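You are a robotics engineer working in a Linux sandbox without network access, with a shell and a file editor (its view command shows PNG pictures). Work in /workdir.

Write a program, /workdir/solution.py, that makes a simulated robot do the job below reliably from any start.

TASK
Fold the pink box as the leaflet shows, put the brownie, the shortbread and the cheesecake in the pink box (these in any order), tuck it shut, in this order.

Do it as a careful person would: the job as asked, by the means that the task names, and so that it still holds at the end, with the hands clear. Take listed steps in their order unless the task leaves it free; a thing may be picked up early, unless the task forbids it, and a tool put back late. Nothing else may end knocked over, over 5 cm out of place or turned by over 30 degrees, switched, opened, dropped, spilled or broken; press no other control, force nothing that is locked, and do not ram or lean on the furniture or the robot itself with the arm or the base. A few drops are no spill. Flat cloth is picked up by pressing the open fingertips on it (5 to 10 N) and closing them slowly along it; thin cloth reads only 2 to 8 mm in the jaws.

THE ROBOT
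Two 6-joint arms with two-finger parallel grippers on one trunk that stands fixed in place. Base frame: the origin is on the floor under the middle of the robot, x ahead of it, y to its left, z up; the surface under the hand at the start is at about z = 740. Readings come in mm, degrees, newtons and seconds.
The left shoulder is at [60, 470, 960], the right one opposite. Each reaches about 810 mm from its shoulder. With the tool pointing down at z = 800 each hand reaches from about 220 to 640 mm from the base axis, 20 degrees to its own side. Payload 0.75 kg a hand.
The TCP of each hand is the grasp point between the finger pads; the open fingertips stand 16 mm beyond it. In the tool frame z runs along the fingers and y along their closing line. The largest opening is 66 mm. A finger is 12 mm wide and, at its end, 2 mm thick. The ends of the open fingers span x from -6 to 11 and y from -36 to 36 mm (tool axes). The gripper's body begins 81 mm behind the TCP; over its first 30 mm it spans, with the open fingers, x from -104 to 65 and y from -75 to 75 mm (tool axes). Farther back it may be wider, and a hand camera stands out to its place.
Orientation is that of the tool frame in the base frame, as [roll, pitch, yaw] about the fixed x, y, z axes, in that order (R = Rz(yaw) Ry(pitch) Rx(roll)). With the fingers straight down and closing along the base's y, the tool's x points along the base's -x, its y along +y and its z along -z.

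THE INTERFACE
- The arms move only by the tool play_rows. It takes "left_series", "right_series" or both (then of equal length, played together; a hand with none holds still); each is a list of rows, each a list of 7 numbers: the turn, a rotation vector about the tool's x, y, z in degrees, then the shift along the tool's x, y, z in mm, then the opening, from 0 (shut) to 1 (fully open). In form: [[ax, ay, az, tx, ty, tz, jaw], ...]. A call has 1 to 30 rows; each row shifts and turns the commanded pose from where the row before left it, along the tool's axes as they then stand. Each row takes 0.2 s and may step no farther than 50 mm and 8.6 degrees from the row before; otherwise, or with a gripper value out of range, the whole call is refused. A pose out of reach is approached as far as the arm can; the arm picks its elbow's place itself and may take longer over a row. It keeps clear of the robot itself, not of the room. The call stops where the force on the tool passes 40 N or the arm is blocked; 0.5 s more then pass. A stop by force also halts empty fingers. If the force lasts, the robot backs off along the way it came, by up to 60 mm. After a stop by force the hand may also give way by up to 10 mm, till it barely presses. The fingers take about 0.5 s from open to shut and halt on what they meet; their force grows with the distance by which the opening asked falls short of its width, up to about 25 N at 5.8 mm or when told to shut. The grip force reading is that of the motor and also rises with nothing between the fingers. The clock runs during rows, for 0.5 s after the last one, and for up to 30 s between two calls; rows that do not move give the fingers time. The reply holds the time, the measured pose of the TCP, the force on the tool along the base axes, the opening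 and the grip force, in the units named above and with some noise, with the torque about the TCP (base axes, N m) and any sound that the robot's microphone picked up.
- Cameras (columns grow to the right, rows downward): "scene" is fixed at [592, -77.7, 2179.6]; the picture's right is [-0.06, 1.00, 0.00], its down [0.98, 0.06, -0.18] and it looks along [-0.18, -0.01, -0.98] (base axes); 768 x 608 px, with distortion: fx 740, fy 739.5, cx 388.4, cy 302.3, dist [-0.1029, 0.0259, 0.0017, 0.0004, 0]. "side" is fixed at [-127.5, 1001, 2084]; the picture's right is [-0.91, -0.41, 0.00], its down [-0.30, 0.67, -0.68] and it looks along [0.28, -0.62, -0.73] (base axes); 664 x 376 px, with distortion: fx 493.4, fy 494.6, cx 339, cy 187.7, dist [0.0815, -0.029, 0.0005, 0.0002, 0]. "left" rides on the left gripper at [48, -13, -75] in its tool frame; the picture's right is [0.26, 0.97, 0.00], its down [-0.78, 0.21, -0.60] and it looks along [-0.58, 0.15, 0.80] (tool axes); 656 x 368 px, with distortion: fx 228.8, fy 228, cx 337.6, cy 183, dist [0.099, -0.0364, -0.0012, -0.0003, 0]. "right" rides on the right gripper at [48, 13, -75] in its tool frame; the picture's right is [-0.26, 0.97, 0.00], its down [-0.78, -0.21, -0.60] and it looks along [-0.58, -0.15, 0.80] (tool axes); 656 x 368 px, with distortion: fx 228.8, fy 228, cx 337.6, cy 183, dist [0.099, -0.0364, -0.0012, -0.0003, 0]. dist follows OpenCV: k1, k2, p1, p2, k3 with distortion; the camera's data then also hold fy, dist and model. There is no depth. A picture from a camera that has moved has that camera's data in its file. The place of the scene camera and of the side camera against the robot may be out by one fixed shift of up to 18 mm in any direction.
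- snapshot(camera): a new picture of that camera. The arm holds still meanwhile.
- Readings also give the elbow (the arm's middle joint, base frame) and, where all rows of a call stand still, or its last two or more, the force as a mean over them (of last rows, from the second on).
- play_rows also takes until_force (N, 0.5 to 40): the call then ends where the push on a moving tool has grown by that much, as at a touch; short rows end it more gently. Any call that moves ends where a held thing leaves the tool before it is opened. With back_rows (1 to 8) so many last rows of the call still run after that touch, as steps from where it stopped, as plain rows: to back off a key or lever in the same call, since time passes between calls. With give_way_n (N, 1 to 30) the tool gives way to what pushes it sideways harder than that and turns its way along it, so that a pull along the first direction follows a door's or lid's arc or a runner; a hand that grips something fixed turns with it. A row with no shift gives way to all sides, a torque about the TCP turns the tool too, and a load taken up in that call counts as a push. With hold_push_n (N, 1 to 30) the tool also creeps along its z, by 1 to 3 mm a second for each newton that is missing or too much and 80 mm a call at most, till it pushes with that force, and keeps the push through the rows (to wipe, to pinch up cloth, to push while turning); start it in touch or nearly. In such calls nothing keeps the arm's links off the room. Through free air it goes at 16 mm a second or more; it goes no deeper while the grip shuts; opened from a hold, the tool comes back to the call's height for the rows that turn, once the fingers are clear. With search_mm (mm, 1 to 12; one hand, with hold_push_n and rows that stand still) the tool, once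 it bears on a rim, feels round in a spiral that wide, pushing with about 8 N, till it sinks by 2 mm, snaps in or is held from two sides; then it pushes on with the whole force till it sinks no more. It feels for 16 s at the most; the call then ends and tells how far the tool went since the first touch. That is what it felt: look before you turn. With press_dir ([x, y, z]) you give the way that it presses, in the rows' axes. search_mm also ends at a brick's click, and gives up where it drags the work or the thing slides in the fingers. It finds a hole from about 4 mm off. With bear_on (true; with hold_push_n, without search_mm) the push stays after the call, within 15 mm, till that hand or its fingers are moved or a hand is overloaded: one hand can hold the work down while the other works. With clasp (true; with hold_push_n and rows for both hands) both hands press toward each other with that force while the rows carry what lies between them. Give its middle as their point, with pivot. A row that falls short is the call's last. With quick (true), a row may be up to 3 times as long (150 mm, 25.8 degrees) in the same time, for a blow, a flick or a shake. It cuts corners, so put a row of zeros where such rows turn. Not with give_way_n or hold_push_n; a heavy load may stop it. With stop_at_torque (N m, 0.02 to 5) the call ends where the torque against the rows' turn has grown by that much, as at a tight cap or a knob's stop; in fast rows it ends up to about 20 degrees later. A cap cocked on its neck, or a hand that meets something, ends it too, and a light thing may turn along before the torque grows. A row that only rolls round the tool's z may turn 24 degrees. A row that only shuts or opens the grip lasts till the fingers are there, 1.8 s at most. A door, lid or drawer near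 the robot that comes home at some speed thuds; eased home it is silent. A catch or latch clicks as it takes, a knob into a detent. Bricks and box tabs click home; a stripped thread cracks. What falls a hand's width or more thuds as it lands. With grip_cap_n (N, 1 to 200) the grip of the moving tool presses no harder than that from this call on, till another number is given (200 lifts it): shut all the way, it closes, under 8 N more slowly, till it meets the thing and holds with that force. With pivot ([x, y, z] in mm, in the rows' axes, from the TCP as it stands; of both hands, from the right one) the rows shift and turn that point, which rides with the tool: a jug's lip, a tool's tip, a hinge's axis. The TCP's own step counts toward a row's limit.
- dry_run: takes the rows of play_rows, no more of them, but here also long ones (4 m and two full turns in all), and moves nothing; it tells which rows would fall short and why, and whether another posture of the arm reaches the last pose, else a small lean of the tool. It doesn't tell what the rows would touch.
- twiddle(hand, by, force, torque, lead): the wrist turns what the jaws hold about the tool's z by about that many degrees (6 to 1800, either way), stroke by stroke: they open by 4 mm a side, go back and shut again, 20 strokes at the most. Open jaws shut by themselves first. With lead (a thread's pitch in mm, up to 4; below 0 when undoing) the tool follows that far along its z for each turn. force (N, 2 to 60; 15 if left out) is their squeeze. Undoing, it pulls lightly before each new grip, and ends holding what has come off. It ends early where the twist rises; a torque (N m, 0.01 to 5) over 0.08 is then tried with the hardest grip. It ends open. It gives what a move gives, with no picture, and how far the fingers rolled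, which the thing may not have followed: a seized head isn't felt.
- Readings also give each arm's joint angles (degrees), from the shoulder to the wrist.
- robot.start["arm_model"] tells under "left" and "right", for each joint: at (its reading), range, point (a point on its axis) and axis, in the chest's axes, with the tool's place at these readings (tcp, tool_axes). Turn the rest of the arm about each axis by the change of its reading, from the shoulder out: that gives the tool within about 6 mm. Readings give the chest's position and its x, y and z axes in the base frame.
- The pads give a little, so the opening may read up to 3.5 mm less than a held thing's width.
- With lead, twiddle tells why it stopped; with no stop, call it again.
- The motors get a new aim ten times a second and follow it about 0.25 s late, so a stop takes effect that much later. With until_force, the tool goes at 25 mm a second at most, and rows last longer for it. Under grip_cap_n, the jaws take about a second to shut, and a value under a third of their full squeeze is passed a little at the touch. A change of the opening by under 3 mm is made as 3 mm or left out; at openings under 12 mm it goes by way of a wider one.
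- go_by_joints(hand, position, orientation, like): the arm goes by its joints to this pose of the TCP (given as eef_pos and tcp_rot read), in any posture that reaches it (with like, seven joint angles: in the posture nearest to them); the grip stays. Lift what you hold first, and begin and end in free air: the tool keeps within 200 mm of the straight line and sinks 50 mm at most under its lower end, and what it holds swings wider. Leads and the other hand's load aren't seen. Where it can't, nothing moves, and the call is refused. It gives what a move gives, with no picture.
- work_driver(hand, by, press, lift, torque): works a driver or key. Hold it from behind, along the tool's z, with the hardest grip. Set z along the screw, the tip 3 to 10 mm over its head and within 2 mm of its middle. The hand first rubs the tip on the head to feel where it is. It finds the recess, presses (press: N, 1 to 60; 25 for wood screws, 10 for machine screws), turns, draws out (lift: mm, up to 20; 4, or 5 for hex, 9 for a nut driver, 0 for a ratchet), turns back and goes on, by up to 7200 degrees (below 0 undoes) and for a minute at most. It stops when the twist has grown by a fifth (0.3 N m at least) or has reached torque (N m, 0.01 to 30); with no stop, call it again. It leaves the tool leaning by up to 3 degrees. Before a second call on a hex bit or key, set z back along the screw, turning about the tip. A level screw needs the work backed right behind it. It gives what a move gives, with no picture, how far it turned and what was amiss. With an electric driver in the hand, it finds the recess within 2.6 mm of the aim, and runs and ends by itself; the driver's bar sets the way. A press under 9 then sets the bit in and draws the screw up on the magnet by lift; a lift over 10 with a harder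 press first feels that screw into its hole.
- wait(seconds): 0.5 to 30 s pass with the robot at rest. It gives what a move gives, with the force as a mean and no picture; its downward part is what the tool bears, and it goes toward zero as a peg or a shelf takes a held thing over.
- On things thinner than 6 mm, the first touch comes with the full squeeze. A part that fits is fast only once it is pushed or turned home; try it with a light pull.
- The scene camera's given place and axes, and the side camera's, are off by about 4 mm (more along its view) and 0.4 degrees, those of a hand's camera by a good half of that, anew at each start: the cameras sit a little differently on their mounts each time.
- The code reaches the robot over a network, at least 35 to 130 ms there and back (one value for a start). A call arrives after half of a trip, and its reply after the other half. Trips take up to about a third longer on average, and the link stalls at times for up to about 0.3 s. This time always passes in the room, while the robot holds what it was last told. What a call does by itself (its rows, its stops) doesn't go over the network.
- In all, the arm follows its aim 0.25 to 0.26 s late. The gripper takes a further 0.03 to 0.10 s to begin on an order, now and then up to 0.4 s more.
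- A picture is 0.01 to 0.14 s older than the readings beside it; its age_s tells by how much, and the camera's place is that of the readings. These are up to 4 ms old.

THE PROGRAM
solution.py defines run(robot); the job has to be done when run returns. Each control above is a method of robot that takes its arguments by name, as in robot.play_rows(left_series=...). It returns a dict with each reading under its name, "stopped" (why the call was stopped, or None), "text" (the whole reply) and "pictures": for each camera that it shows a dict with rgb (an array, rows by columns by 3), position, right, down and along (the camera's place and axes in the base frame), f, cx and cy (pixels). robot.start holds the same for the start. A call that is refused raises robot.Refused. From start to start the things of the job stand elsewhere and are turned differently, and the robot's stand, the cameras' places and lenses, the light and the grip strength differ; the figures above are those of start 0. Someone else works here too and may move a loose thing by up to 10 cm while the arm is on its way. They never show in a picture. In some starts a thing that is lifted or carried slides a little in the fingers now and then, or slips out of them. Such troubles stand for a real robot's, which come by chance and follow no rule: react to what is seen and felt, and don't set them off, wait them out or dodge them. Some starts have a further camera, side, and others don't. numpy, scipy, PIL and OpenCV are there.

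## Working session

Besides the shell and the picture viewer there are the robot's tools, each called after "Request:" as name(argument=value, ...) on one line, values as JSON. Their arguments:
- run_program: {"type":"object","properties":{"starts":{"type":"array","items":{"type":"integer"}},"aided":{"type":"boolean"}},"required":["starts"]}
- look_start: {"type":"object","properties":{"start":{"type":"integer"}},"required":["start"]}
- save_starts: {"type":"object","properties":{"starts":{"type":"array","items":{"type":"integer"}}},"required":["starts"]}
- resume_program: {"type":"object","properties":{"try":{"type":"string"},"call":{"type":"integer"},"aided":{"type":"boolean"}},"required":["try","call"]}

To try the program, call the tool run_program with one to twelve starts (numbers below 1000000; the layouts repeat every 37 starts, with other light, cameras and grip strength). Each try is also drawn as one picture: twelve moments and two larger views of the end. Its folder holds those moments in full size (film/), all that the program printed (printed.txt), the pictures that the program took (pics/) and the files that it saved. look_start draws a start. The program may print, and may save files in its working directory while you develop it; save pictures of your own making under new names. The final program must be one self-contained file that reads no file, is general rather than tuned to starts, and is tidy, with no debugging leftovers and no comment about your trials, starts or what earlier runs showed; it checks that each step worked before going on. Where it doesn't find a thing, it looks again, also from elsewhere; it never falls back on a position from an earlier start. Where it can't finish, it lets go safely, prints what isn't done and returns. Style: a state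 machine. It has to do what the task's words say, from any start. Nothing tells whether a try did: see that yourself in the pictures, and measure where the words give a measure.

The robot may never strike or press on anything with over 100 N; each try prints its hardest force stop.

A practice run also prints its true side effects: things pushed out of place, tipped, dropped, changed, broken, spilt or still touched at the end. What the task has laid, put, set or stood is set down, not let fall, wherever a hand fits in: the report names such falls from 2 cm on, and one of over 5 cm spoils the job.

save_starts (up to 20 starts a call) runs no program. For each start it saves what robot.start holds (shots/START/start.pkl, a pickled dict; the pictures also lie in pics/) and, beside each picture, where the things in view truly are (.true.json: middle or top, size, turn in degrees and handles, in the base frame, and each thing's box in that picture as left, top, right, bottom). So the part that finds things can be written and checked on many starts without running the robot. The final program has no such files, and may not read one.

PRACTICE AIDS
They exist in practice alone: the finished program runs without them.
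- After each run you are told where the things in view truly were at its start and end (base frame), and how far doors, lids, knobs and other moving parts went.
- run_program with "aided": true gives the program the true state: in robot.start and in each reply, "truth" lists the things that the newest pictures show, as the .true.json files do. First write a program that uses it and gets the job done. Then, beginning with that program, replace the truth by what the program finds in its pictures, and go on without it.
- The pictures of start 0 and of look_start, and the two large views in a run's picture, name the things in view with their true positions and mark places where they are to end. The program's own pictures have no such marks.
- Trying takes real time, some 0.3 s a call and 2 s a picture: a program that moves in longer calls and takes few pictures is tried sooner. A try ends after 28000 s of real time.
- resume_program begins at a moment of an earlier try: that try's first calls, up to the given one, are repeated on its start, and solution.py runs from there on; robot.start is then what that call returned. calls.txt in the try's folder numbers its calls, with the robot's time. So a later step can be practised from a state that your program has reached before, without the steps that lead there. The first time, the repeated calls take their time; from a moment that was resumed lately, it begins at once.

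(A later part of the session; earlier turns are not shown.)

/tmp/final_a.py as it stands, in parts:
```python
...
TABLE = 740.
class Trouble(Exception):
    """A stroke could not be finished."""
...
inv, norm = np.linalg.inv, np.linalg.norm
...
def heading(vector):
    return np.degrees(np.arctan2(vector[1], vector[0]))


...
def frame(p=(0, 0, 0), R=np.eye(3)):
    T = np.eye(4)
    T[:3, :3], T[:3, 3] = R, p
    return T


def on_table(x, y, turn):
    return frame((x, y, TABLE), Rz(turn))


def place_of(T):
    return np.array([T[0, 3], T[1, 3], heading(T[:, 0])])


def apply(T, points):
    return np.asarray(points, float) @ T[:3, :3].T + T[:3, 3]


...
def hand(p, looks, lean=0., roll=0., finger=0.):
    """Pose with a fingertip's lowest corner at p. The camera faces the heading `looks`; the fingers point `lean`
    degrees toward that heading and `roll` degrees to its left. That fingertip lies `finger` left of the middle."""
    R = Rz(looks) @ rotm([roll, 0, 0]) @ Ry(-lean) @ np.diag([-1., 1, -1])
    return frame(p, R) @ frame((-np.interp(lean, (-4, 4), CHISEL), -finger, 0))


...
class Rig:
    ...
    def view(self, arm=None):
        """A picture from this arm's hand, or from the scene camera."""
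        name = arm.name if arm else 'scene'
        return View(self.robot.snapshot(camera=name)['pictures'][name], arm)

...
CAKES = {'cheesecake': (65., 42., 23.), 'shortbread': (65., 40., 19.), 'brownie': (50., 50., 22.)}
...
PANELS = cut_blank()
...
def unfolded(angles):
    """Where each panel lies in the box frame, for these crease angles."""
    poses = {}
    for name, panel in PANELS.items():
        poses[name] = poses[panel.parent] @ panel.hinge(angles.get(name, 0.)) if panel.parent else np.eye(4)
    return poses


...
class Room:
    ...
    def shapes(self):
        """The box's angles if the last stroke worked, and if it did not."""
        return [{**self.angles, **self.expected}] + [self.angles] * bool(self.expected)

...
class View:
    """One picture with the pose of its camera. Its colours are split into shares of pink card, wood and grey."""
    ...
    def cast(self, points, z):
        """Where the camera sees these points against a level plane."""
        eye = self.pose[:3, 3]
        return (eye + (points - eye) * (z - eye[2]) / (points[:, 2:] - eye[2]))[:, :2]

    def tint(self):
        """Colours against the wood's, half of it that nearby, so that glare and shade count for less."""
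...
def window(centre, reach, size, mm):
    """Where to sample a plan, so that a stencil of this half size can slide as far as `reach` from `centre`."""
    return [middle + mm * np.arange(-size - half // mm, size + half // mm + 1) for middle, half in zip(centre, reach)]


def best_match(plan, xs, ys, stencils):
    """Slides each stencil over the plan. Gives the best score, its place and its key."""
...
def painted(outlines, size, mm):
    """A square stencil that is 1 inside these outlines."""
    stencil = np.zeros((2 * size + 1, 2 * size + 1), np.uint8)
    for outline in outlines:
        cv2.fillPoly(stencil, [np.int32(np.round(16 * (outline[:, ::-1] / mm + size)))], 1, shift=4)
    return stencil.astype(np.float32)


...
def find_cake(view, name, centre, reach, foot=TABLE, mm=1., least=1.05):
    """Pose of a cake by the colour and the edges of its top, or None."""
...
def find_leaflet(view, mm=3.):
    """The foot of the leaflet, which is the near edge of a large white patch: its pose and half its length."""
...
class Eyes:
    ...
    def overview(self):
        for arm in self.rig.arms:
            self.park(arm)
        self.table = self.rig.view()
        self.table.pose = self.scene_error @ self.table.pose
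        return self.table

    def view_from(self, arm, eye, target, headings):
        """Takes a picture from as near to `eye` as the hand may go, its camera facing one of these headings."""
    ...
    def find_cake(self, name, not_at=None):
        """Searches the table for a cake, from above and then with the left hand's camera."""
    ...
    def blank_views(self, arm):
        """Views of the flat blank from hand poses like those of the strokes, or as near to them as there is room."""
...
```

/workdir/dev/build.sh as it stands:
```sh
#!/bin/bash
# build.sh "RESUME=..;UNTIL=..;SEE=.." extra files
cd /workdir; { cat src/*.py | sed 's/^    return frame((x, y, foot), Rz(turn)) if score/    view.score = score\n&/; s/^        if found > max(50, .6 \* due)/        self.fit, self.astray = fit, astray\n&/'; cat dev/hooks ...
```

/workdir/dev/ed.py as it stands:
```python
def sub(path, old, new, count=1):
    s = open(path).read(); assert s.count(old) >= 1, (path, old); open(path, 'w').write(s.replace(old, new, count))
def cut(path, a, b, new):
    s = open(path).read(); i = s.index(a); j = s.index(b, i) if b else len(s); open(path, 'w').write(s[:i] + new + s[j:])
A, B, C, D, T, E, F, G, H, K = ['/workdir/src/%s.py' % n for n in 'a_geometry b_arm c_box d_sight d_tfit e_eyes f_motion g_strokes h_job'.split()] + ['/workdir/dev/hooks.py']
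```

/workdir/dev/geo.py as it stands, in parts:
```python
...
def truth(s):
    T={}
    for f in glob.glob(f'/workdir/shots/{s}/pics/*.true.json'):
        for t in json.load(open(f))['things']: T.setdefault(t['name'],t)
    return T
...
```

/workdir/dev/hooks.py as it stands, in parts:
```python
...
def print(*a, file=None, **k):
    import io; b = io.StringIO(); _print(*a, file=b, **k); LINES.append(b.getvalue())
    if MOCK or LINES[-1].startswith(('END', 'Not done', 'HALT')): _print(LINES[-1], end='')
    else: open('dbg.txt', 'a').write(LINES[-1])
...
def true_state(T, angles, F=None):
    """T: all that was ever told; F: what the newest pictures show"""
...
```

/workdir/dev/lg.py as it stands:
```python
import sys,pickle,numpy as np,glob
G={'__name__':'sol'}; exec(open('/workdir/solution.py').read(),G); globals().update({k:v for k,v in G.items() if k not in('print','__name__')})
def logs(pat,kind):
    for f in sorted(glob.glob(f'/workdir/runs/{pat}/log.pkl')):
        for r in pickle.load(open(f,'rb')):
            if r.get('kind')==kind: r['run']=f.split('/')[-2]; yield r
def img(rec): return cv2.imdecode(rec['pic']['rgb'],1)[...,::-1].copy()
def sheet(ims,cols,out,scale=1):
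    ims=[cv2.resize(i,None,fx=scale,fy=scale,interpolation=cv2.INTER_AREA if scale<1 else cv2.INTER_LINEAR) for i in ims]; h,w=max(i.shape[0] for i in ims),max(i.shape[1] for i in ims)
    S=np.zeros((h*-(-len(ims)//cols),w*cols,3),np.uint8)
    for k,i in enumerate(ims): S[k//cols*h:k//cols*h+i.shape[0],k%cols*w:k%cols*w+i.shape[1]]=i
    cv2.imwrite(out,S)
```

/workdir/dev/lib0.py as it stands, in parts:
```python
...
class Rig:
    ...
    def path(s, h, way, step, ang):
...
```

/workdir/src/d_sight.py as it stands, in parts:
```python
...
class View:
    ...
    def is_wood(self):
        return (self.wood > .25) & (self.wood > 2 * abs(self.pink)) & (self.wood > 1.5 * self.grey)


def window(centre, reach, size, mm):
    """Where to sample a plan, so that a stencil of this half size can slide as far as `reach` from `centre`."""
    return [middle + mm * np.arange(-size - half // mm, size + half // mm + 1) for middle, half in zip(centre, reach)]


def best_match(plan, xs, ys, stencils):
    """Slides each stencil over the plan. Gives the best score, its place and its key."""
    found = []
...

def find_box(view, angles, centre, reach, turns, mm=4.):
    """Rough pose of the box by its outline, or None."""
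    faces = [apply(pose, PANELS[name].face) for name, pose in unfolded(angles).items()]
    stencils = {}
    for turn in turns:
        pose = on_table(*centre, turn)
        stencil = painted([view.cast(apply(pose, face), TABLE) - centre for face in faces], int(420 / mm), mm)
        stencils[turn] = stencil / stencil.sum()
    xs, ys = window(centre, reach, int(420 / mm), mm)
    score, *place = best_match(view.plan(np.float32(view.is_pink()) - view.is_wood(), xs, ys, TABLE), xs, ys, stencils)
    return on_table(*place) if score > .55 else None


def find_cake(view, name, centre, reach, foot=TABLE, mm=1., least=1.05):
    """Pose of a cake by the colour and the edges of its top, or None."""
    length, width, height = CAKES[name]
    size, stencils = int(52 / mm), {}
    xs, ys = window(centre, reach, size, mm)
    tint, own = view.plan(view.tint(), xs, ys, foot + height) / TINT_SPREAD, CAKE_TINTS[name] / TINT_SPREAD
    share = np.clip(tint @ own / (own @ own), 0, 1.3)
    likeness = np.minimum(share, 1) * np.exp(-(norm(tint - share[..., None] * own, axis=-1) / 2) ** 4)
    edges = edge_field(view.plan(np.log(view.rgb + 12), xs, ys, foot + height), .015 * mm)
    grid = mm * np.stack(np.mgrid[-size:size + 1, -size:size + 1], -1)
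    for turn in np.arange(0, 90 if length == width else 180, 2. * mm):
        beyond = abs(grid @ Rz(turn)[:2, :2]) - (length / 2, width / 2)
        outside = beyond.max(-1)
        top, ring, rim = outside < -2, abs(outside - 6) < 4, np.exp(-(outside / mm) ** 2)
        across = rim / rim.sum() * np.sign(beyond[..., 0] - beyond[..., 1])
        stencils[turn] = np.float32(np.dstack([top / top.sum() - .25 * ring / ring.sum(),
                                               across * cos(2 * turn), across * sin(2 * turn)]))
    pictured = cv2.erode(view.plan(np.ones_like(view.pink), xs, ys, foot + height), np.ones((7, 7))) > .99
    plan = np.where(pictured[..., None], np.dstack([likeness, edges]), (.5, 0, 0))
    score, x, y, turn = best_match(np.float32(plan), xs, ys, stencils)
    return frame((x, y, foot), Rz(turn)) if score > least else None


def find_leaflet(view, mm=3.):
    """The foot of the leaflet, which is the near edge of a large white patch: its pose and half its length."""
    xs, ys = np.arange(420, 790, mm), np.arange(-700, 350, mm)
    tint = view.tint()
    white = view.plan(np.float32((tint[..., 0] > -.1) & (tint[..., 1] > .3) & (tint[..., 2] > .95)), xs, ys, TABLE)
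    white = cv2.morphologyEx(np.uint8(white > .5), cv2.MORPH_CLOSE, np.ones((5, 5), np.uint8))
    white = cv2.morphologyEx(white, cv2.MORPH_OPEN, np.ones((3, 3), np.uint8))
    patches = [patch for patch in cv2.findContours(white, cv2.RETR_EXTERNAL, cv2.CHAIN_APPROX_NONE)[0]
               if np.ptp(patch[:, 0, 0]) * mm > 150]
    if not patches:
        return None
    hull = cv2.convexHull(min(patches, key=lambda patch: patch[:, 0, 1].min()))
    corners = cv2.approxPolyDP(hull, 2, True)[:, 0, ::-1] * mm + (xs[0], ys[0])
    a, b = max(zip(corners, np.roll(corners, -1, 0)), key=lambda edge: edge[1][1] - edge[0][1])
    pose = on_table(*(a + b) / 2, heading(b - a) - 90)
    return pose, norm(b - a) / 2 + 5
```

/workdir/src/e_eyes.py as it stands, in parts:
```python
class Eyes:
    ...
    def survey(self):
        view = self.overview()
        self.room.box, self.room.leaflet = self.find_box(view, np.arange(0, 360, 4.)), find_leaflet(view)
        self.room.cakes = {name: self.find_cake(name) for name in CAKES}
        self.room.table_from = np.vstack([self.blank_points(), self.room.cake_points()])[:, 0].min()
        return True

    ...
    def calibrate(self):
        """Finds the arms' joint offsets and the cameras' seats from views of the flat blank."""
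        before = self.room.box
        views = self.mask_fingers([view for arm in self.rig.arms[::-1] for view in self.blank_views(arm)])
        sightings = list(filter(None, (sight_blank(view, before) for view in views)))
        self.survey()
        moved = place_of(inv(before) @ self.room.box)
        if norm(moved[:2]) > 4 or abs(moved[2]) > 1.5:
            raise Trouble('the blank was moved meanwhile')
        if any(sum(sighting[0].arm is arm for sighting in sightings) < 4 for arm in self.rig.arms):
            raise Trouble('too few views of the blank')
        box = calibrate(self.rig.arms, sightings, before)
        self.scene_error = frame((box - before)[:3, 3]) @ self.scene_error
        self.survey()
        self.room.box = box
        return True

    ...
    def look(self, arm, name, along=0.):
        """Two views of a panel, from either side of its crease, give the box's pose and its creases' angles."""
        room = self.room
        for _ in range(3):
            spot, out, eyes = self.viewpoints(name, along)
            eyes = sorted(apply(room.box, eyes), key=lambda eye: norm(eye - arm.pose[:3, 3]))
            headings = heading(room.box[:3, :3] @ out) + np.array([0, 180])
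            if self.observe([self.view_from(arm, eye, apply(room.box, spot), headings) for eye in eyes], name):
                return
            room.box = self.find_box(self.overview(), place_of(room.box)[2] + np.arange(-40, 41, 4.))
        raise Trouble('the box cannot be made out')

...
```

```bash
cd /workdir; cp -r src /tmp/src_106; python - <<'E'
import sys; sys.path.insert(0,'dev')
from ed import *
sub(D,'''        return (self.wood > .25) & (self.wood > 2 * abs(self.pink)) & (self.wood > 1.5 * self.grey)
''','''        return (self.wood > .25) & (self.wood > 2 * abs(self.pink)) & (self.wood > 1.5 * self.grey)

    def is_white(self):
        return (self.tint() > (-.1, .3, .95)).all(-1)


def mosaic(views, marks, xs, ys):
    """What `marks` tells of several views that were taken from one place, laid out together on the table."""
    return np.clip(sum(view.plan(np.float32(marks(view)), xs, ys, TABLE) for view in views), -1, 1)
''')
cut(D,'def find_box(','def find_cake(','''def match_outline(views, angles, centre, reach, turns, mm):
    """The place (x, y, turn) at which the box's outline covers most pink and least wood, and its score."""
    faces = [apply(pose, PANELS[name].face) for name, pose in unfolded(angles).items()]
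    size, stencils = int(420 / mm), {}
    for turn in turns:
        pose = on_table(*centre, turn)
        stencil = painted([views[0].cast(apply(pose, face), TABLE) - centre for face in faces], size, mm)
        stencils[turn] = stencil / stencil.sum()
    xs, ys = window(centre, reach, size, mm)
    plan = mosaic(views, View.is_pink, xs, ys) - mosaic(views, View.is_wood, xs, ys)
    score, *place = best_match(plan, xs, ys, stencils)
    return np.array(place), score


def find_box(views, shapes, turns):
    """Rough pose of the box by its outline, or None."""
    for angles in shapes:
        place, _ = match_outline(views, angles, np.array([400., -150]), (300, 400), turns, 6.)
        place, score = match_outline(views, angles, place[:2], (12, 12), place[2] + np.arange(-4, 5), 2.)
        if score > .55:
            return on_table(*place)
    return None


''')
sub(D,'def find_leaflet(view, mm','def find_leaflet(views, mm')
cut(D,'    tint = view.tint()\n    white','    white = cv2.morphologyEx(white, cv2.MORPH_OPEN','''    white = np.uint8(mosaic(views, View.is_white, xs, ys) > .5)
    white = cv2.morphologyEx(white, cv2.MORPH_CLOSE, np.ones((5, 5), np.uint8))
''')
cut(E,'    def find_box(','    def find_cake(','''    def panorama(self):
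        """Views that cover the table from one place above it, taken with the right hand."""
        eye = np.array([380, -150, TABLE + 380])
        return [self.view_from(self.rig.right, eye, np.array([x, eye[1], TABLE]), [0]) for x in (400, 280, 520, 700)]

    def find_box(self, turns):
        """Searches the table for the box, from above and then with the right hand's camera."""
        box = find_box([self.overview()], self.room.shapes(), turns)
        if box is None:
            box = find_box(self.panorama(), self.room.shapes(), turns)
        if box is None:
            raise Trouble('the box is not in sight')
        return box

''')
sub(E,'''        view = self.overview()
        self.room.box, self.room.leaflet = self.find_box(view, np.arange(0, 360, 4.)), find_leaflet(view)
''','''        self.room.box = self.find_box(np.arange(0, 360, 4.))
        self.room.leaflet = find_leaflet([self.table]) or find_leaflet(self.panorama())
''')
sub(E,'self.find_box(self.overview(), place_of','self.find_box(place_of')
sub(E,'''        self.scene_error = frame((box - before)[:3, 3]) @ self.scene_error
''','''        from_above = find_box([self.table], self.room.shapes(), [place_of(box)[2]])
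        if from_above is not None:
            self.scene_error = frame((box - from_above)[:3, 3]) @ self.scene_error
''')
E
cat > dev/x2.py <<'E'
def experiment(job):
    eyes, room, spy = job.eyes, job.room, job.rig.robot
    v = eyes.overview(); P = eyes.panorama(); B = true_state(spy.truth, room.angles)[0]
    spy.log.append(dict(kind='pano', views=[p.record for p in P], scene=v.record, box=B))
    print('eyes', *[p.pose[:3, 3] for p in P])
    for views in [v], P:
        b = find_box(views, room.shapes(), np.arange(0, 360, 4.)); l = find_leaflet(views)
        print('box', None if b is None else place_of(inv(B) @ b), 'leaflet', l and (place_of(l[0]), l[1]))
    room.box = B; room.leaflet = find_leaflet([v]); room.cakes = {n: on_table(*spy.truth[n]['centre'][:2], spy.truth[n]['yaw']) for n in CAKES if n in spy.truth}; room.table_from = 300
    spy.log.append(dict(kind='blank', views=[view.record for arm in job.rig.arms[::-1] for view in eyes.blank_views(arm)], box=B))
    for n, c in room.cakes.items():
        t = c[:3, 3] + 20 * Z
        for arm, h in (job.right, 270), (job.left, 270), (job.left, 165):
            try: spy.log.append(dict(kind='ck', name=n, cake=c, views=[eyes.view_from(arm, t + h * Z, t, heading(t - arm.shoulder) + np.array([0, 180])).record]))
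            except Trouble as e: print(e)
E
dev/build.sh "SEE=2" x2.py; grep -n "table_from" src/*.py; awk 'length>120' src/*.py
```

```text
src/c_box.py:85:        self.table_from = None                               # the table is known to reach this near the robot
src/e_eyes.py:91:        self.room.table_from = np.vstack([self.blank_points(), self.room.cake_points()])[:, 0].min()
src/f_motion.py:27:                                  low.min(initial=np.inf) - self.room.table_from + 15,
```

```bash
cd /workdir; sed -n 1,110p src/f_motion.py
```

```text
# ------------------------------------------------------------------------------------------------ doing a stroke
# A stroke is a function that moves the hands through `do`, in the frame of the thing worked on. It is first
# given a Rehearsal, which only checks reach and clearance, and then a Performance.
class Rehearsal:
    """Finds how much room a stroke leaves, in mm or the like, with its thing at `place`."""

    def __init__(self, rig, room, place, cake=None):
        self.left, self.right = rig.arms
        self.room, self.angles, self.place, self.other = room, room.angles, place, rig.other
        self.things = np.vstack([room.cake_points(but=cake), room.standing_card()]) if cake else room.cake_points()
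        self.margin, self.arms, self.last, self.latched = np.inf, [], {}, False

    def move(self, arm, way, **_):
        if arm not in self.arms:
            self.arms.append(arm)
        for point in map(as_point, way):
            gap = self.last[arm].gap if point.gap is None else point.gap
            self.last[arm] = Point(point.pose, gap)
            pose = self.place @ point.pose
            self.margin = min(self.margin, 3 * arm.room(pose))
            if self.margin > -20:
                points = hand_points(pose, gap)
                low = points[points[:, 2] < TABLE + 4, 0]
                self.margin = min(self.margin, self.room.off_fixtures(points), off_hand(self.things, pose, gap) + 6,
                                  low.min(initial=np.inf) - self.room.table_from + 15,
                                  3 * (points[:len(BODY_POINTS), 2].min() - TABLE) + 10)
            if self.other(arm) in self.last:
                other = self.last[self.other(arm)]
                self.margin = min(self.margin, off_hand(hand_points(other.pose, other.gap), point.pose, gap))

    def together(self, ways, **_):
        for arm, way in ways.items():
            self.move(arm, way)

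    def reach(self, arm, point):
        self.move(arm, [point])

    def convey(self, arm, start, end):
        self.move(arm, [raised(start, 30), raised(end, 30)])

    def slide(self, arm, to):
        self.place = to
        self.move(arm, [self.last[arm]])

    def wait(self, seconds):
        pass

    def settle(self, arm, within=1.):
        pass

    def bear(self, arm):
        pass

    def width(self, arm, expected):
        return expected

    def sees(self, arm, name):
        return True


class Performance:
    """Carries a stroke out on the thing at `place`."""

    def __init__(self, rig, room, place):
        self.rig, self.room, self.angles, self.place = rig, room, room.angles, place
        self.left, self.right = rig.arms
        self.wait, self.settle, self.bear = rig.wait, rig.settle, rig.bear

    @property
    def latched(self):
        return self.rig.clicks >= 2

    def placed(self, point):
        pose, gap, force = as_point(point)
        return Point(self.place @ pose, gap, self.place[:3, :3] @ force)

    def move(self, arm, way, **options):
        self.together({arm: way}, **options)

    def together(self, ways, **options):
        self.rig.move({arm: [self.placed(point) for point in way] for arm, way in ways.items()}, **options)

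    def reach(self, arm, point):
        """Goes through free air to the point, and takes up what the soft joints miss it by."""
        travel(self.rig, self.room, arm, self.placed(point))
        arm.gain = 1.
        self.rig.settle(arm)
        self.rig.settle(arm, within=3)

    def convey(self, arm, start, end):
        """Takes a held cake from above `start` to above `end`, no higher than what it passes asks for."""
        start, end = self.place @ start, self.place @ end
        cakes = [pose[:2, 3] for pose in self.room.cakes.values() if not np.allclose(pose, self.place)]
        walls, way = self.room.standing_card()[:, :2], []
        for pose in [start] + arm.swing(start, end, 3):
            over_cake = np.interp(norm(np.reshape(cakes, (-1, 2)) - pose[:2, 3], axis=1).min(initial=999),
                                  (95, 125), (33, 12))
            over_wall = np.interp(norm(walls - pose[:2, 3], axis=1).min(initial=999), (60, 100), (70, 0))
            way.append(raised(pose, min(start[2, 3], end[2, 3]) + max(over_cake, over_wall) - pose[2, 3]))
        self.rig.move({arm: way + [raised(end, 28)]}, step=20, turn=5, rest=1)
        self.rig.settle(arm, within=2)

    def slide(self, arm, to):
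        """Slides the box, which the hand has hold of, over the table."""
        grip, hold, press = inv(self.place) @ arm.goal, inv(arm.pose) @ self.place, arm.aim.point.force
        aim = self.place
        for _ in range(3):
            last, aim = aim, to @ inv(self.place) @ aim
```

```bash
cd /workdir; sed -n 110,190p src/f_motion.py
```

```text
            last, aim = aim, to @ inv(self.place) @ aim
            pull = .4 * norm(press) * unit(((aim - last) @ grip)[:3, 3])
            shares = sweep(0, 1, 10 / (1 + abs(place_of(inv(last) @ aim)[2])))[1:]
            way = [Point(between(last, aim, t) @ grip, None, press + pull) for t in shares]
            self.rig.move({arm: way}, step=14, turn=2.5, rest=1)
            self.room.box = self.place = on_table(*place_of(arm.pose @ hold))
            miss = place_of(inv(self.place) @ to)
            if norm(miss[:2]) < 5 and abs(miss[2]) < 1.5:
                break
        self.rig.move({arm: [Point(self.place @ grip, None, press)]}, step=8)

    def width(self, arm, expected):
        return arm.width

    def sees(self, arm, name):
        """Whether the hand's camera shows the cake still in its place. If it was missed there before and then found
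        again from above, this view is a poor one and does not count."""
        spot = self.place[:2, 3]
        found = find_cake(self.rig.view(arm), name, spot, (16, 16), self.place[2, 3], least=.6)
        there = (found is not None and norm(found[:2, 3] - spot) < 6) or norm(self.room.missed_at - spot) < 5
        self.room.missed_at = np.zeros(2) if there else spot
        return there


def obstacles(rig, room, arm):
    other = rig.other(arm)
    return np.vstack([room.standing_card(), room.cake_points(), hand_points(other.goal, other.width)])


def clearance(room, things, pose, gap):
    points = hand_points(pose, gap)
    return min(off_hand(things, pose, gap), room.off_fixtures(points), points[:, 2].min() - TABLE)


def travel(rig, room, arm, point, rest=1):
    """Takes the empty hand to a point by the lowest way that keeps it clear of everything."""
    things, (start, start_gap, _), (end, gap, _) = obstacles(rig, room, arm), arm.aim.point, point

    def away(pose, height, back):
        """Straight ways out of a pose: back along the fingers, then up."""
        way = [pose @ frame(-back * Z)]
        way.append(raised(way[0], max(0, TABLE + height - way[0][2, 3])))
        while arm.room(way[1]) < 1 and norm(way[1][:3, 3] - arm.shoulder) > 350:
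            way[1] = frame(10 * unit(arm.shoulder - way[1][:3, 3])) @ way[1]
        return way

    def worst(corners, gaps):
        """Least clearance along a way; near its ends only what they have themselves is asked for."""
        least = np.inf
        for A, B, opening in zip(corners, corners[1:], gaps):
            for t in sweep(0, 1, 20 / (norm((B - A)[:3, 3]) + 20))[1:]:
                pose = between(A, B, t)
                near = min(own + .4 * norm((pose - T)[:3, 3]) for T, own in ends)
                least = min(least, 3 * arm.room(pose), clearance(room, things, pose, opening) + max(0, 25 - near))
        return least

    ends = [(start, clearance(room, things, start, start_gap)), (end, clearance(room, things, end, gap))]
    ways = []
    for height, back in product((0, 60, 110, 170, 250, 330), (0, 45)):
        out, into = away(start, height, back), away(end, height, back)[::-1]
        if arm.ik(out[1]) is not None and arm.ik(into[0]) is not None:
            way = out + arm.swing(out[1], into[0]) + [into[1], end]
            gaps = [start_gap] * 2 + [gap] * (len(way) - 2)
            ways.append((worst([start] + way, gaps), way, gaps))
            if ways[-1][0] > min(22, 3 * arm.room(start) - 1, 3 * arm.room(end) - 1):
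                break
    if not ways or max(way[0] for way in ways) < -3:
        raise Trouble('the %s hand has no free way' % arm.name)
    _, way, gaps = max(ways, key=lambda way: way[0])
    points = [Point(pose, opening) for pose, opening, before in zip(way, gaps, [start] + way)
              if not np.allclose(pose, before)]
    slow = [Point(between(points[-2].pose if len(points) > 1 else start, end, t), gap) for t in (.5, .8)]
    rig.move({arm: points[:-1] + slow + [point]}, rest=rest)
```

Request:
run_program(starts=[519,569,239,31], aided=true)

```text
start 519: the program ran to its end; ended at 167 s after 71 calls; force stops 0; side effects: none; picture: runs/113_start519/film.png
truly, at the start (base frame, mm): pink box middle [332.0, -191.0, 741.0], turned -174.0 degrees; brownie middle [360.0, 90.0, 751.0], turned 157.0 degrees; pink box inside top [332.0, -193.0, 743.0], turned -174.0 degrees; shortbread middle [550.0, 43.0, 749.0], turned -67.0 degrees; cheesecake middle [395.0, 234.0, 751.0], turned 133.0 degrees; pink box inner wall middle [313.0, -12.0, 741.0], turned to 0.0 degrees (shut 90.0, open 0.0); pink box wall top middle [316.0, -41.0, 741.0], turned to -0.0 degrees (shut 90.0, open 0.0); pink box left side middle [448.0, -179.0, 741.0], turned to 0.0 degrees (shut 90.0, open 0.0); pink box back wall middle [344.0, -313.0, 741.0], turned to -0.0 degrees (shut 90.0, open 0.0); pink box front wall middle [319.0, -69.0, 741.0], turned to -0.0 degrees (shut 90.0, open 0.0); pink box left back ear middle [460.0, -300.0, 741.0], turned to 0.0 degrees (shut 90.0, open 0.0); pink box left front ear middle [436.0, -57.0, 741.0], turned to -0.0 degrees (shut 90.0, open 0.0); pink box right side middle [215.0, -203.0, 741.0], turned to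 0.0 degrees (shut 90.0, open 0.0); pink box right back ear middle [228.0, -324.0, 741.0], turned to 0.0 degrees (shut 90.0, open 0.0); pink box right front ear middle [203.0, -81.0, 741.0], turned to -0.0 degrees (shut 90.0, open 0.0); pink box lid middle [356.0, -429.0, 741.0], turned to 0.0 degrees (shut 90.0, open 0.0)
truly, at the end (base frame, mm): pink box middle [332.0, -191.0, 741.0], turned -174.0 degrees; brownie middle [360.0, 90.0, 751.0], turned 157.0 degrees; pink box inside top [332.0, -193.0, 743.0], turned -174.0 degrees; shortbread middle [550.0, 43.0, 749.0], turned -67.0 degrees; cheesecake middle [395.0, 234.0, 751.0], turned 133.0 degrees; pink box inner wall middle [313.0, -12.0, 741.0], turned to 0.0 degrees (shut 90.0, open 0.0); pink box wall top middle [316.0, -41.0, 741.0], turned to -0.0 degrees (shut 90.0, open 0.0); pink box left front ear middle [436.0, -57.0, 741.0], turned to -0.0 degrees (shut 90.0, open 0.0); pink box front wall middle [319.0, -69.0, 741.0], turned to -0.0 degrees (shut 90.0, open 0.0); pink box right front ear middle [203.0, -81.0, 741.0], turned to -0.0 degrees (shut 90.0, open 0.0); pink box right lid wing middle [250.0, -443.0, 741.0], turned to 0.0 degrees (shut 90.0, open 0.0); pink box left side middle [448.0, -179.0, 741.0], turned to 0.0 degrees (shut 90.0, open 0.0); pink box lid middle [356.0, -429.0, 741.0], turned to 0.0 degrees (shut 90.0, open 0.0); pink box lid flap middle [367.0, -541.0, 741.0], turned to 0.0 degrees (shut 90.0, open 0.0); pink box right back ear middle [228.0, -324.0, 741.0], turned to 0.0 degrees (shut 90.0, open 0.0); pink box back wall middle [344.0, -313.0, 741.0], turned to -0.0 degrees (shut 90.0, open 0.0)
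truly, parts that move: pink box inner wall turns from 90 (shut) to 0 (open) degrees: 0 at the start, 0 to 0 on the way, 0 at the end; pink box wall top turns from 90 (shut) to 0 (open) degrees: -0 at the start, -0 to -0 on the way, -0 at the end; pink box left side turns from 90 (shut) to 0 (open) degrees: 0 at the start, 0 to 0 on the way, 0 at the end; pink box back wall turns from 90 (shut) to 0 (open) degrees: -0 at the start, -0 to -0 on the way, -0 at the end; pink box front wall turns from 90 (shut) to 0 (open) degrees: -0 at the start, -0 to -0 on the way, -0 at the end; pink box left back ear turns from 90 (shut) to 0 (open) degrees: 0 at the start, 0 to 0 on the way, 0 at the end; pink box left front ear turns from 90 (shut) to 0 (open) degrees: -0 at the start, -0 to -0 on the way, -0 at the end; pink box right side turns from 90 (shut) to 0 (open) degrees: 0 at the start, 0 to 0 on the way, 0 at the end
END survey the table troubles 0 visits calls 71 sim 166 real 55 cpu 3

start 569: the program ran to its end; ended at 160 s after 69 calls; force stops 0; side effects: none; picture: runs/113_start569/film.png
truly, at the start (base frame, mm): pink box middle [411.0, -153.0, 741.0], turned -165.0 degrees; brownie middle [398.0, 126.0, 751.0], turned 7.0 degrees; pink box inside top [411.0, -155.0, 743.0], turned -165.0 degrees; shortbread middle [506.0, 86.0, 749.0], turned -109.0 degrees; cheesecake middle [604.0, 142.0, 751.0], turned -166.0 degrees; pink box right side middle [297.0, -183.0, 741.0], turned to 0.0 degrees (shut 90.0, open 0.0); steel bell bracket middle [559.0, 750.0, 779.0], turned -90.0 degrees; pink box back wall middle [442.0, -271.0, 741.0], turned to -0.0 degrees (shut 90.0, open 0.0); pink box right back ear middle [328.0, -300.0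, 741.0], turned to 0.0 degrees (shut 90.0, open 0.0); pink box front wall middle [380.0, -35.0, 741.0], turned to -0.0 degrees (shut 90.0, open 0.0); pink box right front ear middle [266.0, -64.0, 741.0], turned to -0.0 degrees (shut 90.0, open 0.0); pink box left side middle [524.0, -123.0, 741.0], turned to 0.0 degrees (shut 90.0, open 0.0); pink box wall top middle [372.0, -7.0, 741.0], turned to -0.0 degrees (shut 90.0, open 0.0); pink box left back ear middle [555.0, -241.0, 741.0], turned to 0.0 degrees (shut 90.0, open 0.0); pink box inner wall middle [365.0, 21.0, 741.0], turned to 0.0 degrees (shut 90.0, open 0.0); pink box lid middle [471.0, -384.0, 741.0], turned to 0.0 degrees (shut 90.0, open 0.0)
truly, at the end (base frame, mm): pink box middle [411.0, -153.0, 741.0], turned -165.0 degrees; brownie middle [398.0, 126.0, 751.0], turned 7.0 degrees; pink box inside top [411.0, -155.0, 743.0], turned -165.0 degrees; shortbread middle [506.0, 86.0, 749.0], turned -109.0 degrees; cheesecake middle [604.0, 142.0, 751.0], turned -166.0 degrees; pink box inner wall middle [365.0, 21.0, 741.0], turned to 0.0 degrees (shut 90.0, open 0.0); pink box wall top middle [372.0, -7.0, 741.0], turned to -0.0 degrees (shut 90.0, open 0.0); pink box left front ear middle [493.0, -5.0, 741.0], turned to -0.0 degrees (shut 90.0, open 0.0); pink box front wall middle [380.0, -35.0, 741.0], turned to -0.0 degrees (shut 90.0, open 0.0); pink box right front ear middle [266.0, -64.0, 741.0], turned to -0.0 degrees (shut 90.0, open 0.0); pink box left side middle [524.0, -123.0, 741.0], turned to 0.0 degrees (shut 90.0, open 0.0); pink box right lid wing middle [368.0, -415.0, 741.0], turned to 0.0 degrees (shut 90.0, open 0.0); pink box right back ear middle [328.0, -300.0, 741.0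], turned to 0.0 degrees (shut 90.0, open 0.0); pink box lid middle [471.0, -384.0, 741.0], turned to 0.0 degrees (shut 90.0, open 0.0); pink box right side middle [297.0, -183.0, 741.0], turned to 0.0 degrees (shut 90.0, open 0.0); pink box lid flap middle [500.0, -493.0, 741.0], turned to 0.0 degrees (shut 90.0, open 0.0)
truly, parts that move: pink box right side turns from 90 (shut) to 0 (open) degrees: 0 at the start, 0 to 0 on the way, 0 at the end; pink box back wall turns from 90 (shut) to 0 (open) degrees: -0 at the start, -0 to -0 on the way, -0 at the end; pink box right back ear turns from 90 (shut) to 0 (open) degrees: 0 at the start, 0 to 0 on the way, 0 at the end; pink box front wall turns from 90 (shut) to 0 (open) degrees: -0 at the start, -0 to -0 on the way, -0 at the end; pink box right front ear turns from 90 (shut) to 0 (open) degrees: -0 at the start, -0 to -0 on the way, -0 at the end; pink box left side turns from 90 (shut) to 0 (open) degrees: 0 at the start, 0 to 0 on the way, 0 at the end; pink box wall top turns from 90 (shut) to 0 (open) degrees: -0 at the start, -0 to -0 on the way, -0 at the end; pink box left back ear turns from 90 (shut) to 0 (open) degrees: 0 at the start, 0 to 0 on the way, 0 at the end
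END survey the table troubles 0 visits calls 69 sim 160 real 53 cpu 3

start 239: the program ran to its end; ended at 166 s after 71 calls; force stops 0; side effects: none; picture: runs/113_start239/film.png
truly, at the start (base frame, mm): pink box middle [436.0, -129.0, 741.0], turned 143.0 degrees; brownie middle [329.0, 134.0, 751.0], turned -77.0 degrees; pink box inside top [435.0, -131.0, 743.0], turned 143.0 degrees; shortbread middle [440.0, 207.0, 749.0], turned -77.0 degrees; cheesecake middle [616.0, 141.0, 751.0], turned -109.0 degrees; pink box right side middle [342.0, -59.0, 741.0], turned to 0.0 degrees (shut 90.0, open 0.0); pink box right back ear middle [269.0, -157.0, 741.0], turned to 0.0 degrees (shut 90.0, open 0.0); pink box right front ear middle [416.0, 39.0, 741.0], turned to -0.0 degrees (shut 90.0, open 0.0); pink box back wall middle [363.0, -227.0, 741.0], turned to -0.0 degrees (shut 90.0, open 0.0); pink box front wall middle [509.0, -32.0, 741.0], turned to -0.0 degrees (shut 90.0, open 0.0); pink box wall top middle [527.0, -8.0, 741.0], turned to -0.0 degrees (shut 90.0, open 0.0); pink box right lid wing middle [205.0, -260.0, 741.0], turned to 0.0 degrees (shut 90.0, open 0.0); pink box left side middle [530.0, -200.0, 741.0], turned to 0.0 degrees (shut 90.0, open 0.0); pink box lid middle [293.0, -321.0, 741.0], turned to 0.0 degrees (shut 90.0, open 0.0); pink box inner wall middle [544.0, 14.0, 741.0], turned to -0.0 degrees (shut 90.0, open 0.0); pink box left back ear middle [457.0, -297.0, 741.0], turned to 0.0 degrees (shut 90.0, open 0.0)
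truly, at the end (base frame, mm): pink box middle [436.0, -129.0, 741.0], turned 143.0 degrees; brownie middle [329.0, 134.0, 751.0], turned -77.0 degrees; pink box inside top [435.0, -131.0, 743.0], turned 143.0 degrees; shortbread middle [440.0, 207.0, 749.0], turned -77.0 degrees; cheesecake middle [616.0, 141.0, 751.0], turned -109.0 degrees; pink box right front ear middle [416.0, 39.0, 741.0], turned to -0.0 degrees (shut 90.0, open 0.0); pink box right side middle [342.0, -59.0, 741.0], turned to 0.0 degrees (shut 90.0, open 0.0); pink box wall top middle [527.0, -8.0, 741.0], turned to -0.0 degrees (shut 90.0, open 0.0); pink box inner wall middle [544.0, 14.0, 741.0], turned to -0.0 degrees (shut 90.0, open 0.0); pink box front wall middle [509.0, -32.0, 741.0], turned to -0.0 degrees (shut 90.0, open 0.0); pink box lid flap middle [225.0, -411.0, 741.0], turned to 0.0 degrees (shut 90.0, open 0.0); pink box left lid wing middle [376.0, -388.0, 741.0], turned to 0.0 degrees (shut 90.0, open 0.0); pink box right back ear middle [269.0, -157.0, 741.0], turned to 0.0 degrees (shut 90.0, open 0.0); pink box lid middle [293.0, -321.0, 741.0], turned to 0.0 degrees (shut 90.0, open 0.0); pink box left front ear middle [603.0, -102.0, 741.0], turned to -0.0 degrees (shut 90.0, open 0.0); pink box back wall middle [363.0, -227.0, 741.0], turned to -0.0 degrees (shut 90.0, open 0.0)
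truly, parts that move: pink box right side turns from 90 (shut) to 0 (open) degrees: 0 at the start, 0 to 0 on the way, 0 at the end; pink box right back ear turns from 90 (shut) to 0 (open) degrees: 0 at the start, 0 to 0 on the way, 0 at the end; pink box right front ear turns from 90 (shut) to 0 (open) degrees: -0 at the start, -0 to -0 on the way, -0 at the end; pink box back wall turns from 90 (shut) to 0 (open) degrees: -0 at the start, -0 to -0 on the way, -0 at the end; pink box front wall turns from 90 (shut) to 0 (open) degrees: -0 at the start, -0 to -0 on the way, -0 at the end; pink box wall top turns from 90 (shut) to 0 (open) degrees: -0 at the start, -0 to -0 on the way, -0 at the end; pink box right lid wing turns from 90 (shut) to 0 (open) degrees: 0 at the start, 0 to 0 on the way, 0 at the end; pink box left side turns from 90 (shut) to 0 (open) degrees: 0 at the start, 0 to 0 on the way, 0 at the end
END survey the table troubles 0 visits calls 71 sim 166 real 55 cpu 3

start 31: the program ran to its end; ended at 148 s after 68 calls; force stops 0; side effects: none; picture: runs/113_start31/film.png
truly, at the start (base frame, mm): pink box middle [366.0, -135.0, 741.0], turned 146.0 degrees; brownie middle [333.0, 163.0, 751.0], turned -108.0 degrees; pink box inside top [365.0, -136.0, 743.0], turned 146.0 degrees; shortbread middle [327.0, 234.0, 749.0], turned 176.0 degrees; cheesecake middle [452.0, 332.0, 751.0], turned -147.0 degrees; pink box right side middle [269.0, -69.0, 741.0], turned to 0.0 degrees (shut 90.0, open 0.0); pink box right front ear middle [338.0, 32.0, 741.0], turned to -0.0 degrees (shut 90.0, open 0.0); pink box right back ear middle [201.0, -170.0, 741.0], turned to 0.0 degrees (shut 90.0, open 0.0); pink box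 front wall middle [434.0, -34.0, 741.0], turned to -0.0 degrees (shut 90.0, open 0.0); pink box wall top middle [451.0, -10.0, 741.0], turned to -0.0 degrees (shut 90.0, open 0.0); pink box back wall middle [298.0, -236.0, 741.0], turned to -0.0 degrees (shut 90.0, open 0.0); pink box inner wall middle [467.0, 14.0, 741.0], turned to 0.0 degrees (shut 90.0, open 0.0); pink box left side middle [463.0, -200.0, 741.0], turned to -0.0 degrees (shut 90.0, open 0.0); pink box left front ear middle [532.0, -99.0, 741.0], turned to -0.0 degrees (shut 90.0, open 0.0); pink box right lid wing middle [141.0, -276.0, 741.0], turned to 0.0 degrees (shut 90.0, open 0.0); pink box left back ear middle [395.0, -301.0, 741.0], turned to 0.0 degrees (shut 90.0, open 0.0)
truly, at the end (base frame, mm): pink box middle [366.0, -135.0, 741.0], turned 146.0 degrees; brownie middle [333.0, 163.0, 751.0], turned -108.0 degrees; pink box inside top [365.0, -136.0, 743.0], turned 146.0 degrees; shortbread middle [327.0, 234.0, 749.0], turned 176.0 degrees; cheesecake middle [452.0, 332.0, 751.0], turned -147.0 degrees; pink box right front ear middle [338.0, 32.0, 741.0], turned to -0.0 degrees (shut 90.0, open 0.0); pink box inner wall middle [467.0, 14.0, 741.0], turned to 0.0 degrees (shut 90.0, open 0.0); pink box wall top middle [451.0, -10.0, 741.0], turned to -0.0 degrees (shut 90.0, open 0.0); pink box front wall middle [434.0, -34.0, 741.0], turned to -0.0 degrees (shut 90.0, open 0.0); pink box right side middle [269.0, -69.0, 741.0], turned to 0.0 degrees (shut 90.0, open 0.0); pink box left lid wing middle [319.0, -396.0, 741.0], turned to 0.0 degrees (shut 90.0, open 0.0); pink box lid flap middle [169.0, -426.0, 741.0], turned to 0.0 degrees (shut 90.0, open 0.0); pink box lid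 middle [232.0, -333.0, 741.0], turned to -0.0 degrees (shut 90.0, open 0.0); pink box left front ear middle [532.0, -99.0, 741.0], turned to -0.0 degrees (shut 90.0, open 0.0); pink box left back ear middle [395.0, -301.0, 741.0], turned to 0.0 degrees (shut 90.0, open 0.0); pink box back wall middle [298.0, -236.0, 741.0], turned to -0.0 degrees (shut 90.0, open 0.0)
truly, parts that move: pink box right side turns from 90 (shut) to 0 (open) degrees: 0 at the start, 0 to 0 on the way, 0 at the end; pink box right front ear turns from 90 (shut) to 0 (open) degrees: -0 at the start, -0 to -0 on the way, -0 at the end; pink box right back ear turns from 90 (shut) to 0 (open) degrees: 0 at the start, 0 to 0 on the way, 0 at the end; pink box front wall turns from 90 (shut) to 0 (open) degrees: -0 at the start, -0 to -0 on the way, -0 at the end; pink box wall top turns from 90 (shut) to 0 (open) degrees: -0 at the start, -0 to -0 on the way, -0 at the end; pink box back wall turns from 90 (shut) to 0 (open) degrees: -0 at the start, -0 to -0 on the way, -0 at the end; pink box inner wall turns from 90 (shut) to 0 (open) degrees: 0 at the start, 0 to 0 on the way, 0 at the end; pink box left side turns from 90 (shut) to 0 (open) degrees: -0 at the start, -0 to -0 on the way, -0 at the end
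END survey the table troubles 0 visits calls 68 sim 148 real 51 cpu 3
```

```bash
cd /workdir; for s in 519 569 239 31; do echo == $s; cat runs/113_start$s/dbg.txt; done; python - <<'E'
import sys; sys.path.insert(0,'dev')
from lg import *
R=list(logs('113_start519','pano'))+list(logs('113_start519','blank'))+list(logs('113_start519','ck'))
ims=[img(v) for r in R for v in r['views'] if v['arm']=='right']
R=list(logs('113_start569','pano'))+list(logs('113_start569','blank'))
ims+=[img(v) for r in R for v in r['views'] if v['arm']=='right'][:9]
R=list(logs('113_start31','blank'))+list(logs('113_start31','ck'))
ims+=[img(v) for r in R for v in r['views'] if v['arm']=='left'][2:]
sheet(ims,6,'/tmp/a.png',.45)
E
```

```text
== 519
eyes [ 381.7 -150.  1117.9] [ 381.1 -148.3 1119.2] [ 383.  -149.9 1116.6] [ 381.3 -150.1 1116.4]
box [ 2.3 13.6  0.2] leaflet (array([ 622.5, -199. ,    6.2]), np.float64(213.21923542266694))
box None leaflet (array([612. , -80.5,   4.5]), np.float64(81.73493337457198))
== 569
eyes [ 380.6 -149.  1118.7] [ 381.3 -149.1 1119.2] [ 381.4 -149.4 1116.9] [ 380.3 -150.8 1117.5]
box [12.2  3.6  0.4] leaflet (array([ 669. , -319. ,   -0.8]), np.float64(215.02142747824567))
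box [-11.2  -6.8   0.4] leaflet (array([ 688.5, -301. ,    0.5]), np.float64(179.00646539712253))
== 239
eyes [ 380.2 -151.1 1118.8] [ 380.9 -149.2 1119. ] [ 381.4 -149.4 1116.9] [ 379.6 -149.9 1116.5]
box None leaflet (array([ 420., -136.,    0.]), np.float64(215.0))
box [ 3.4 27.8  1.8] leaflet (array([655.5, -95.5,  -1.3]), np.float64(207.5499938286842))
== 31
eyes [ 381.  -150.  1118.4] [ 380.3 -149.6 1118.8] [ 382.8 -150.7 1116.5] [ 380.6 -151.3 1117. ]
box [6.3 6.7 0. ] leaflet (array([ 717. , -125.5,    9. ]), np.float64(216.09535759935602))
box [-19.2   1.5  -2. ] leaflet (array([ 694.5, -166. ,    5.1]), np.float64(191.7304206603734))
the right hand has no view there
```

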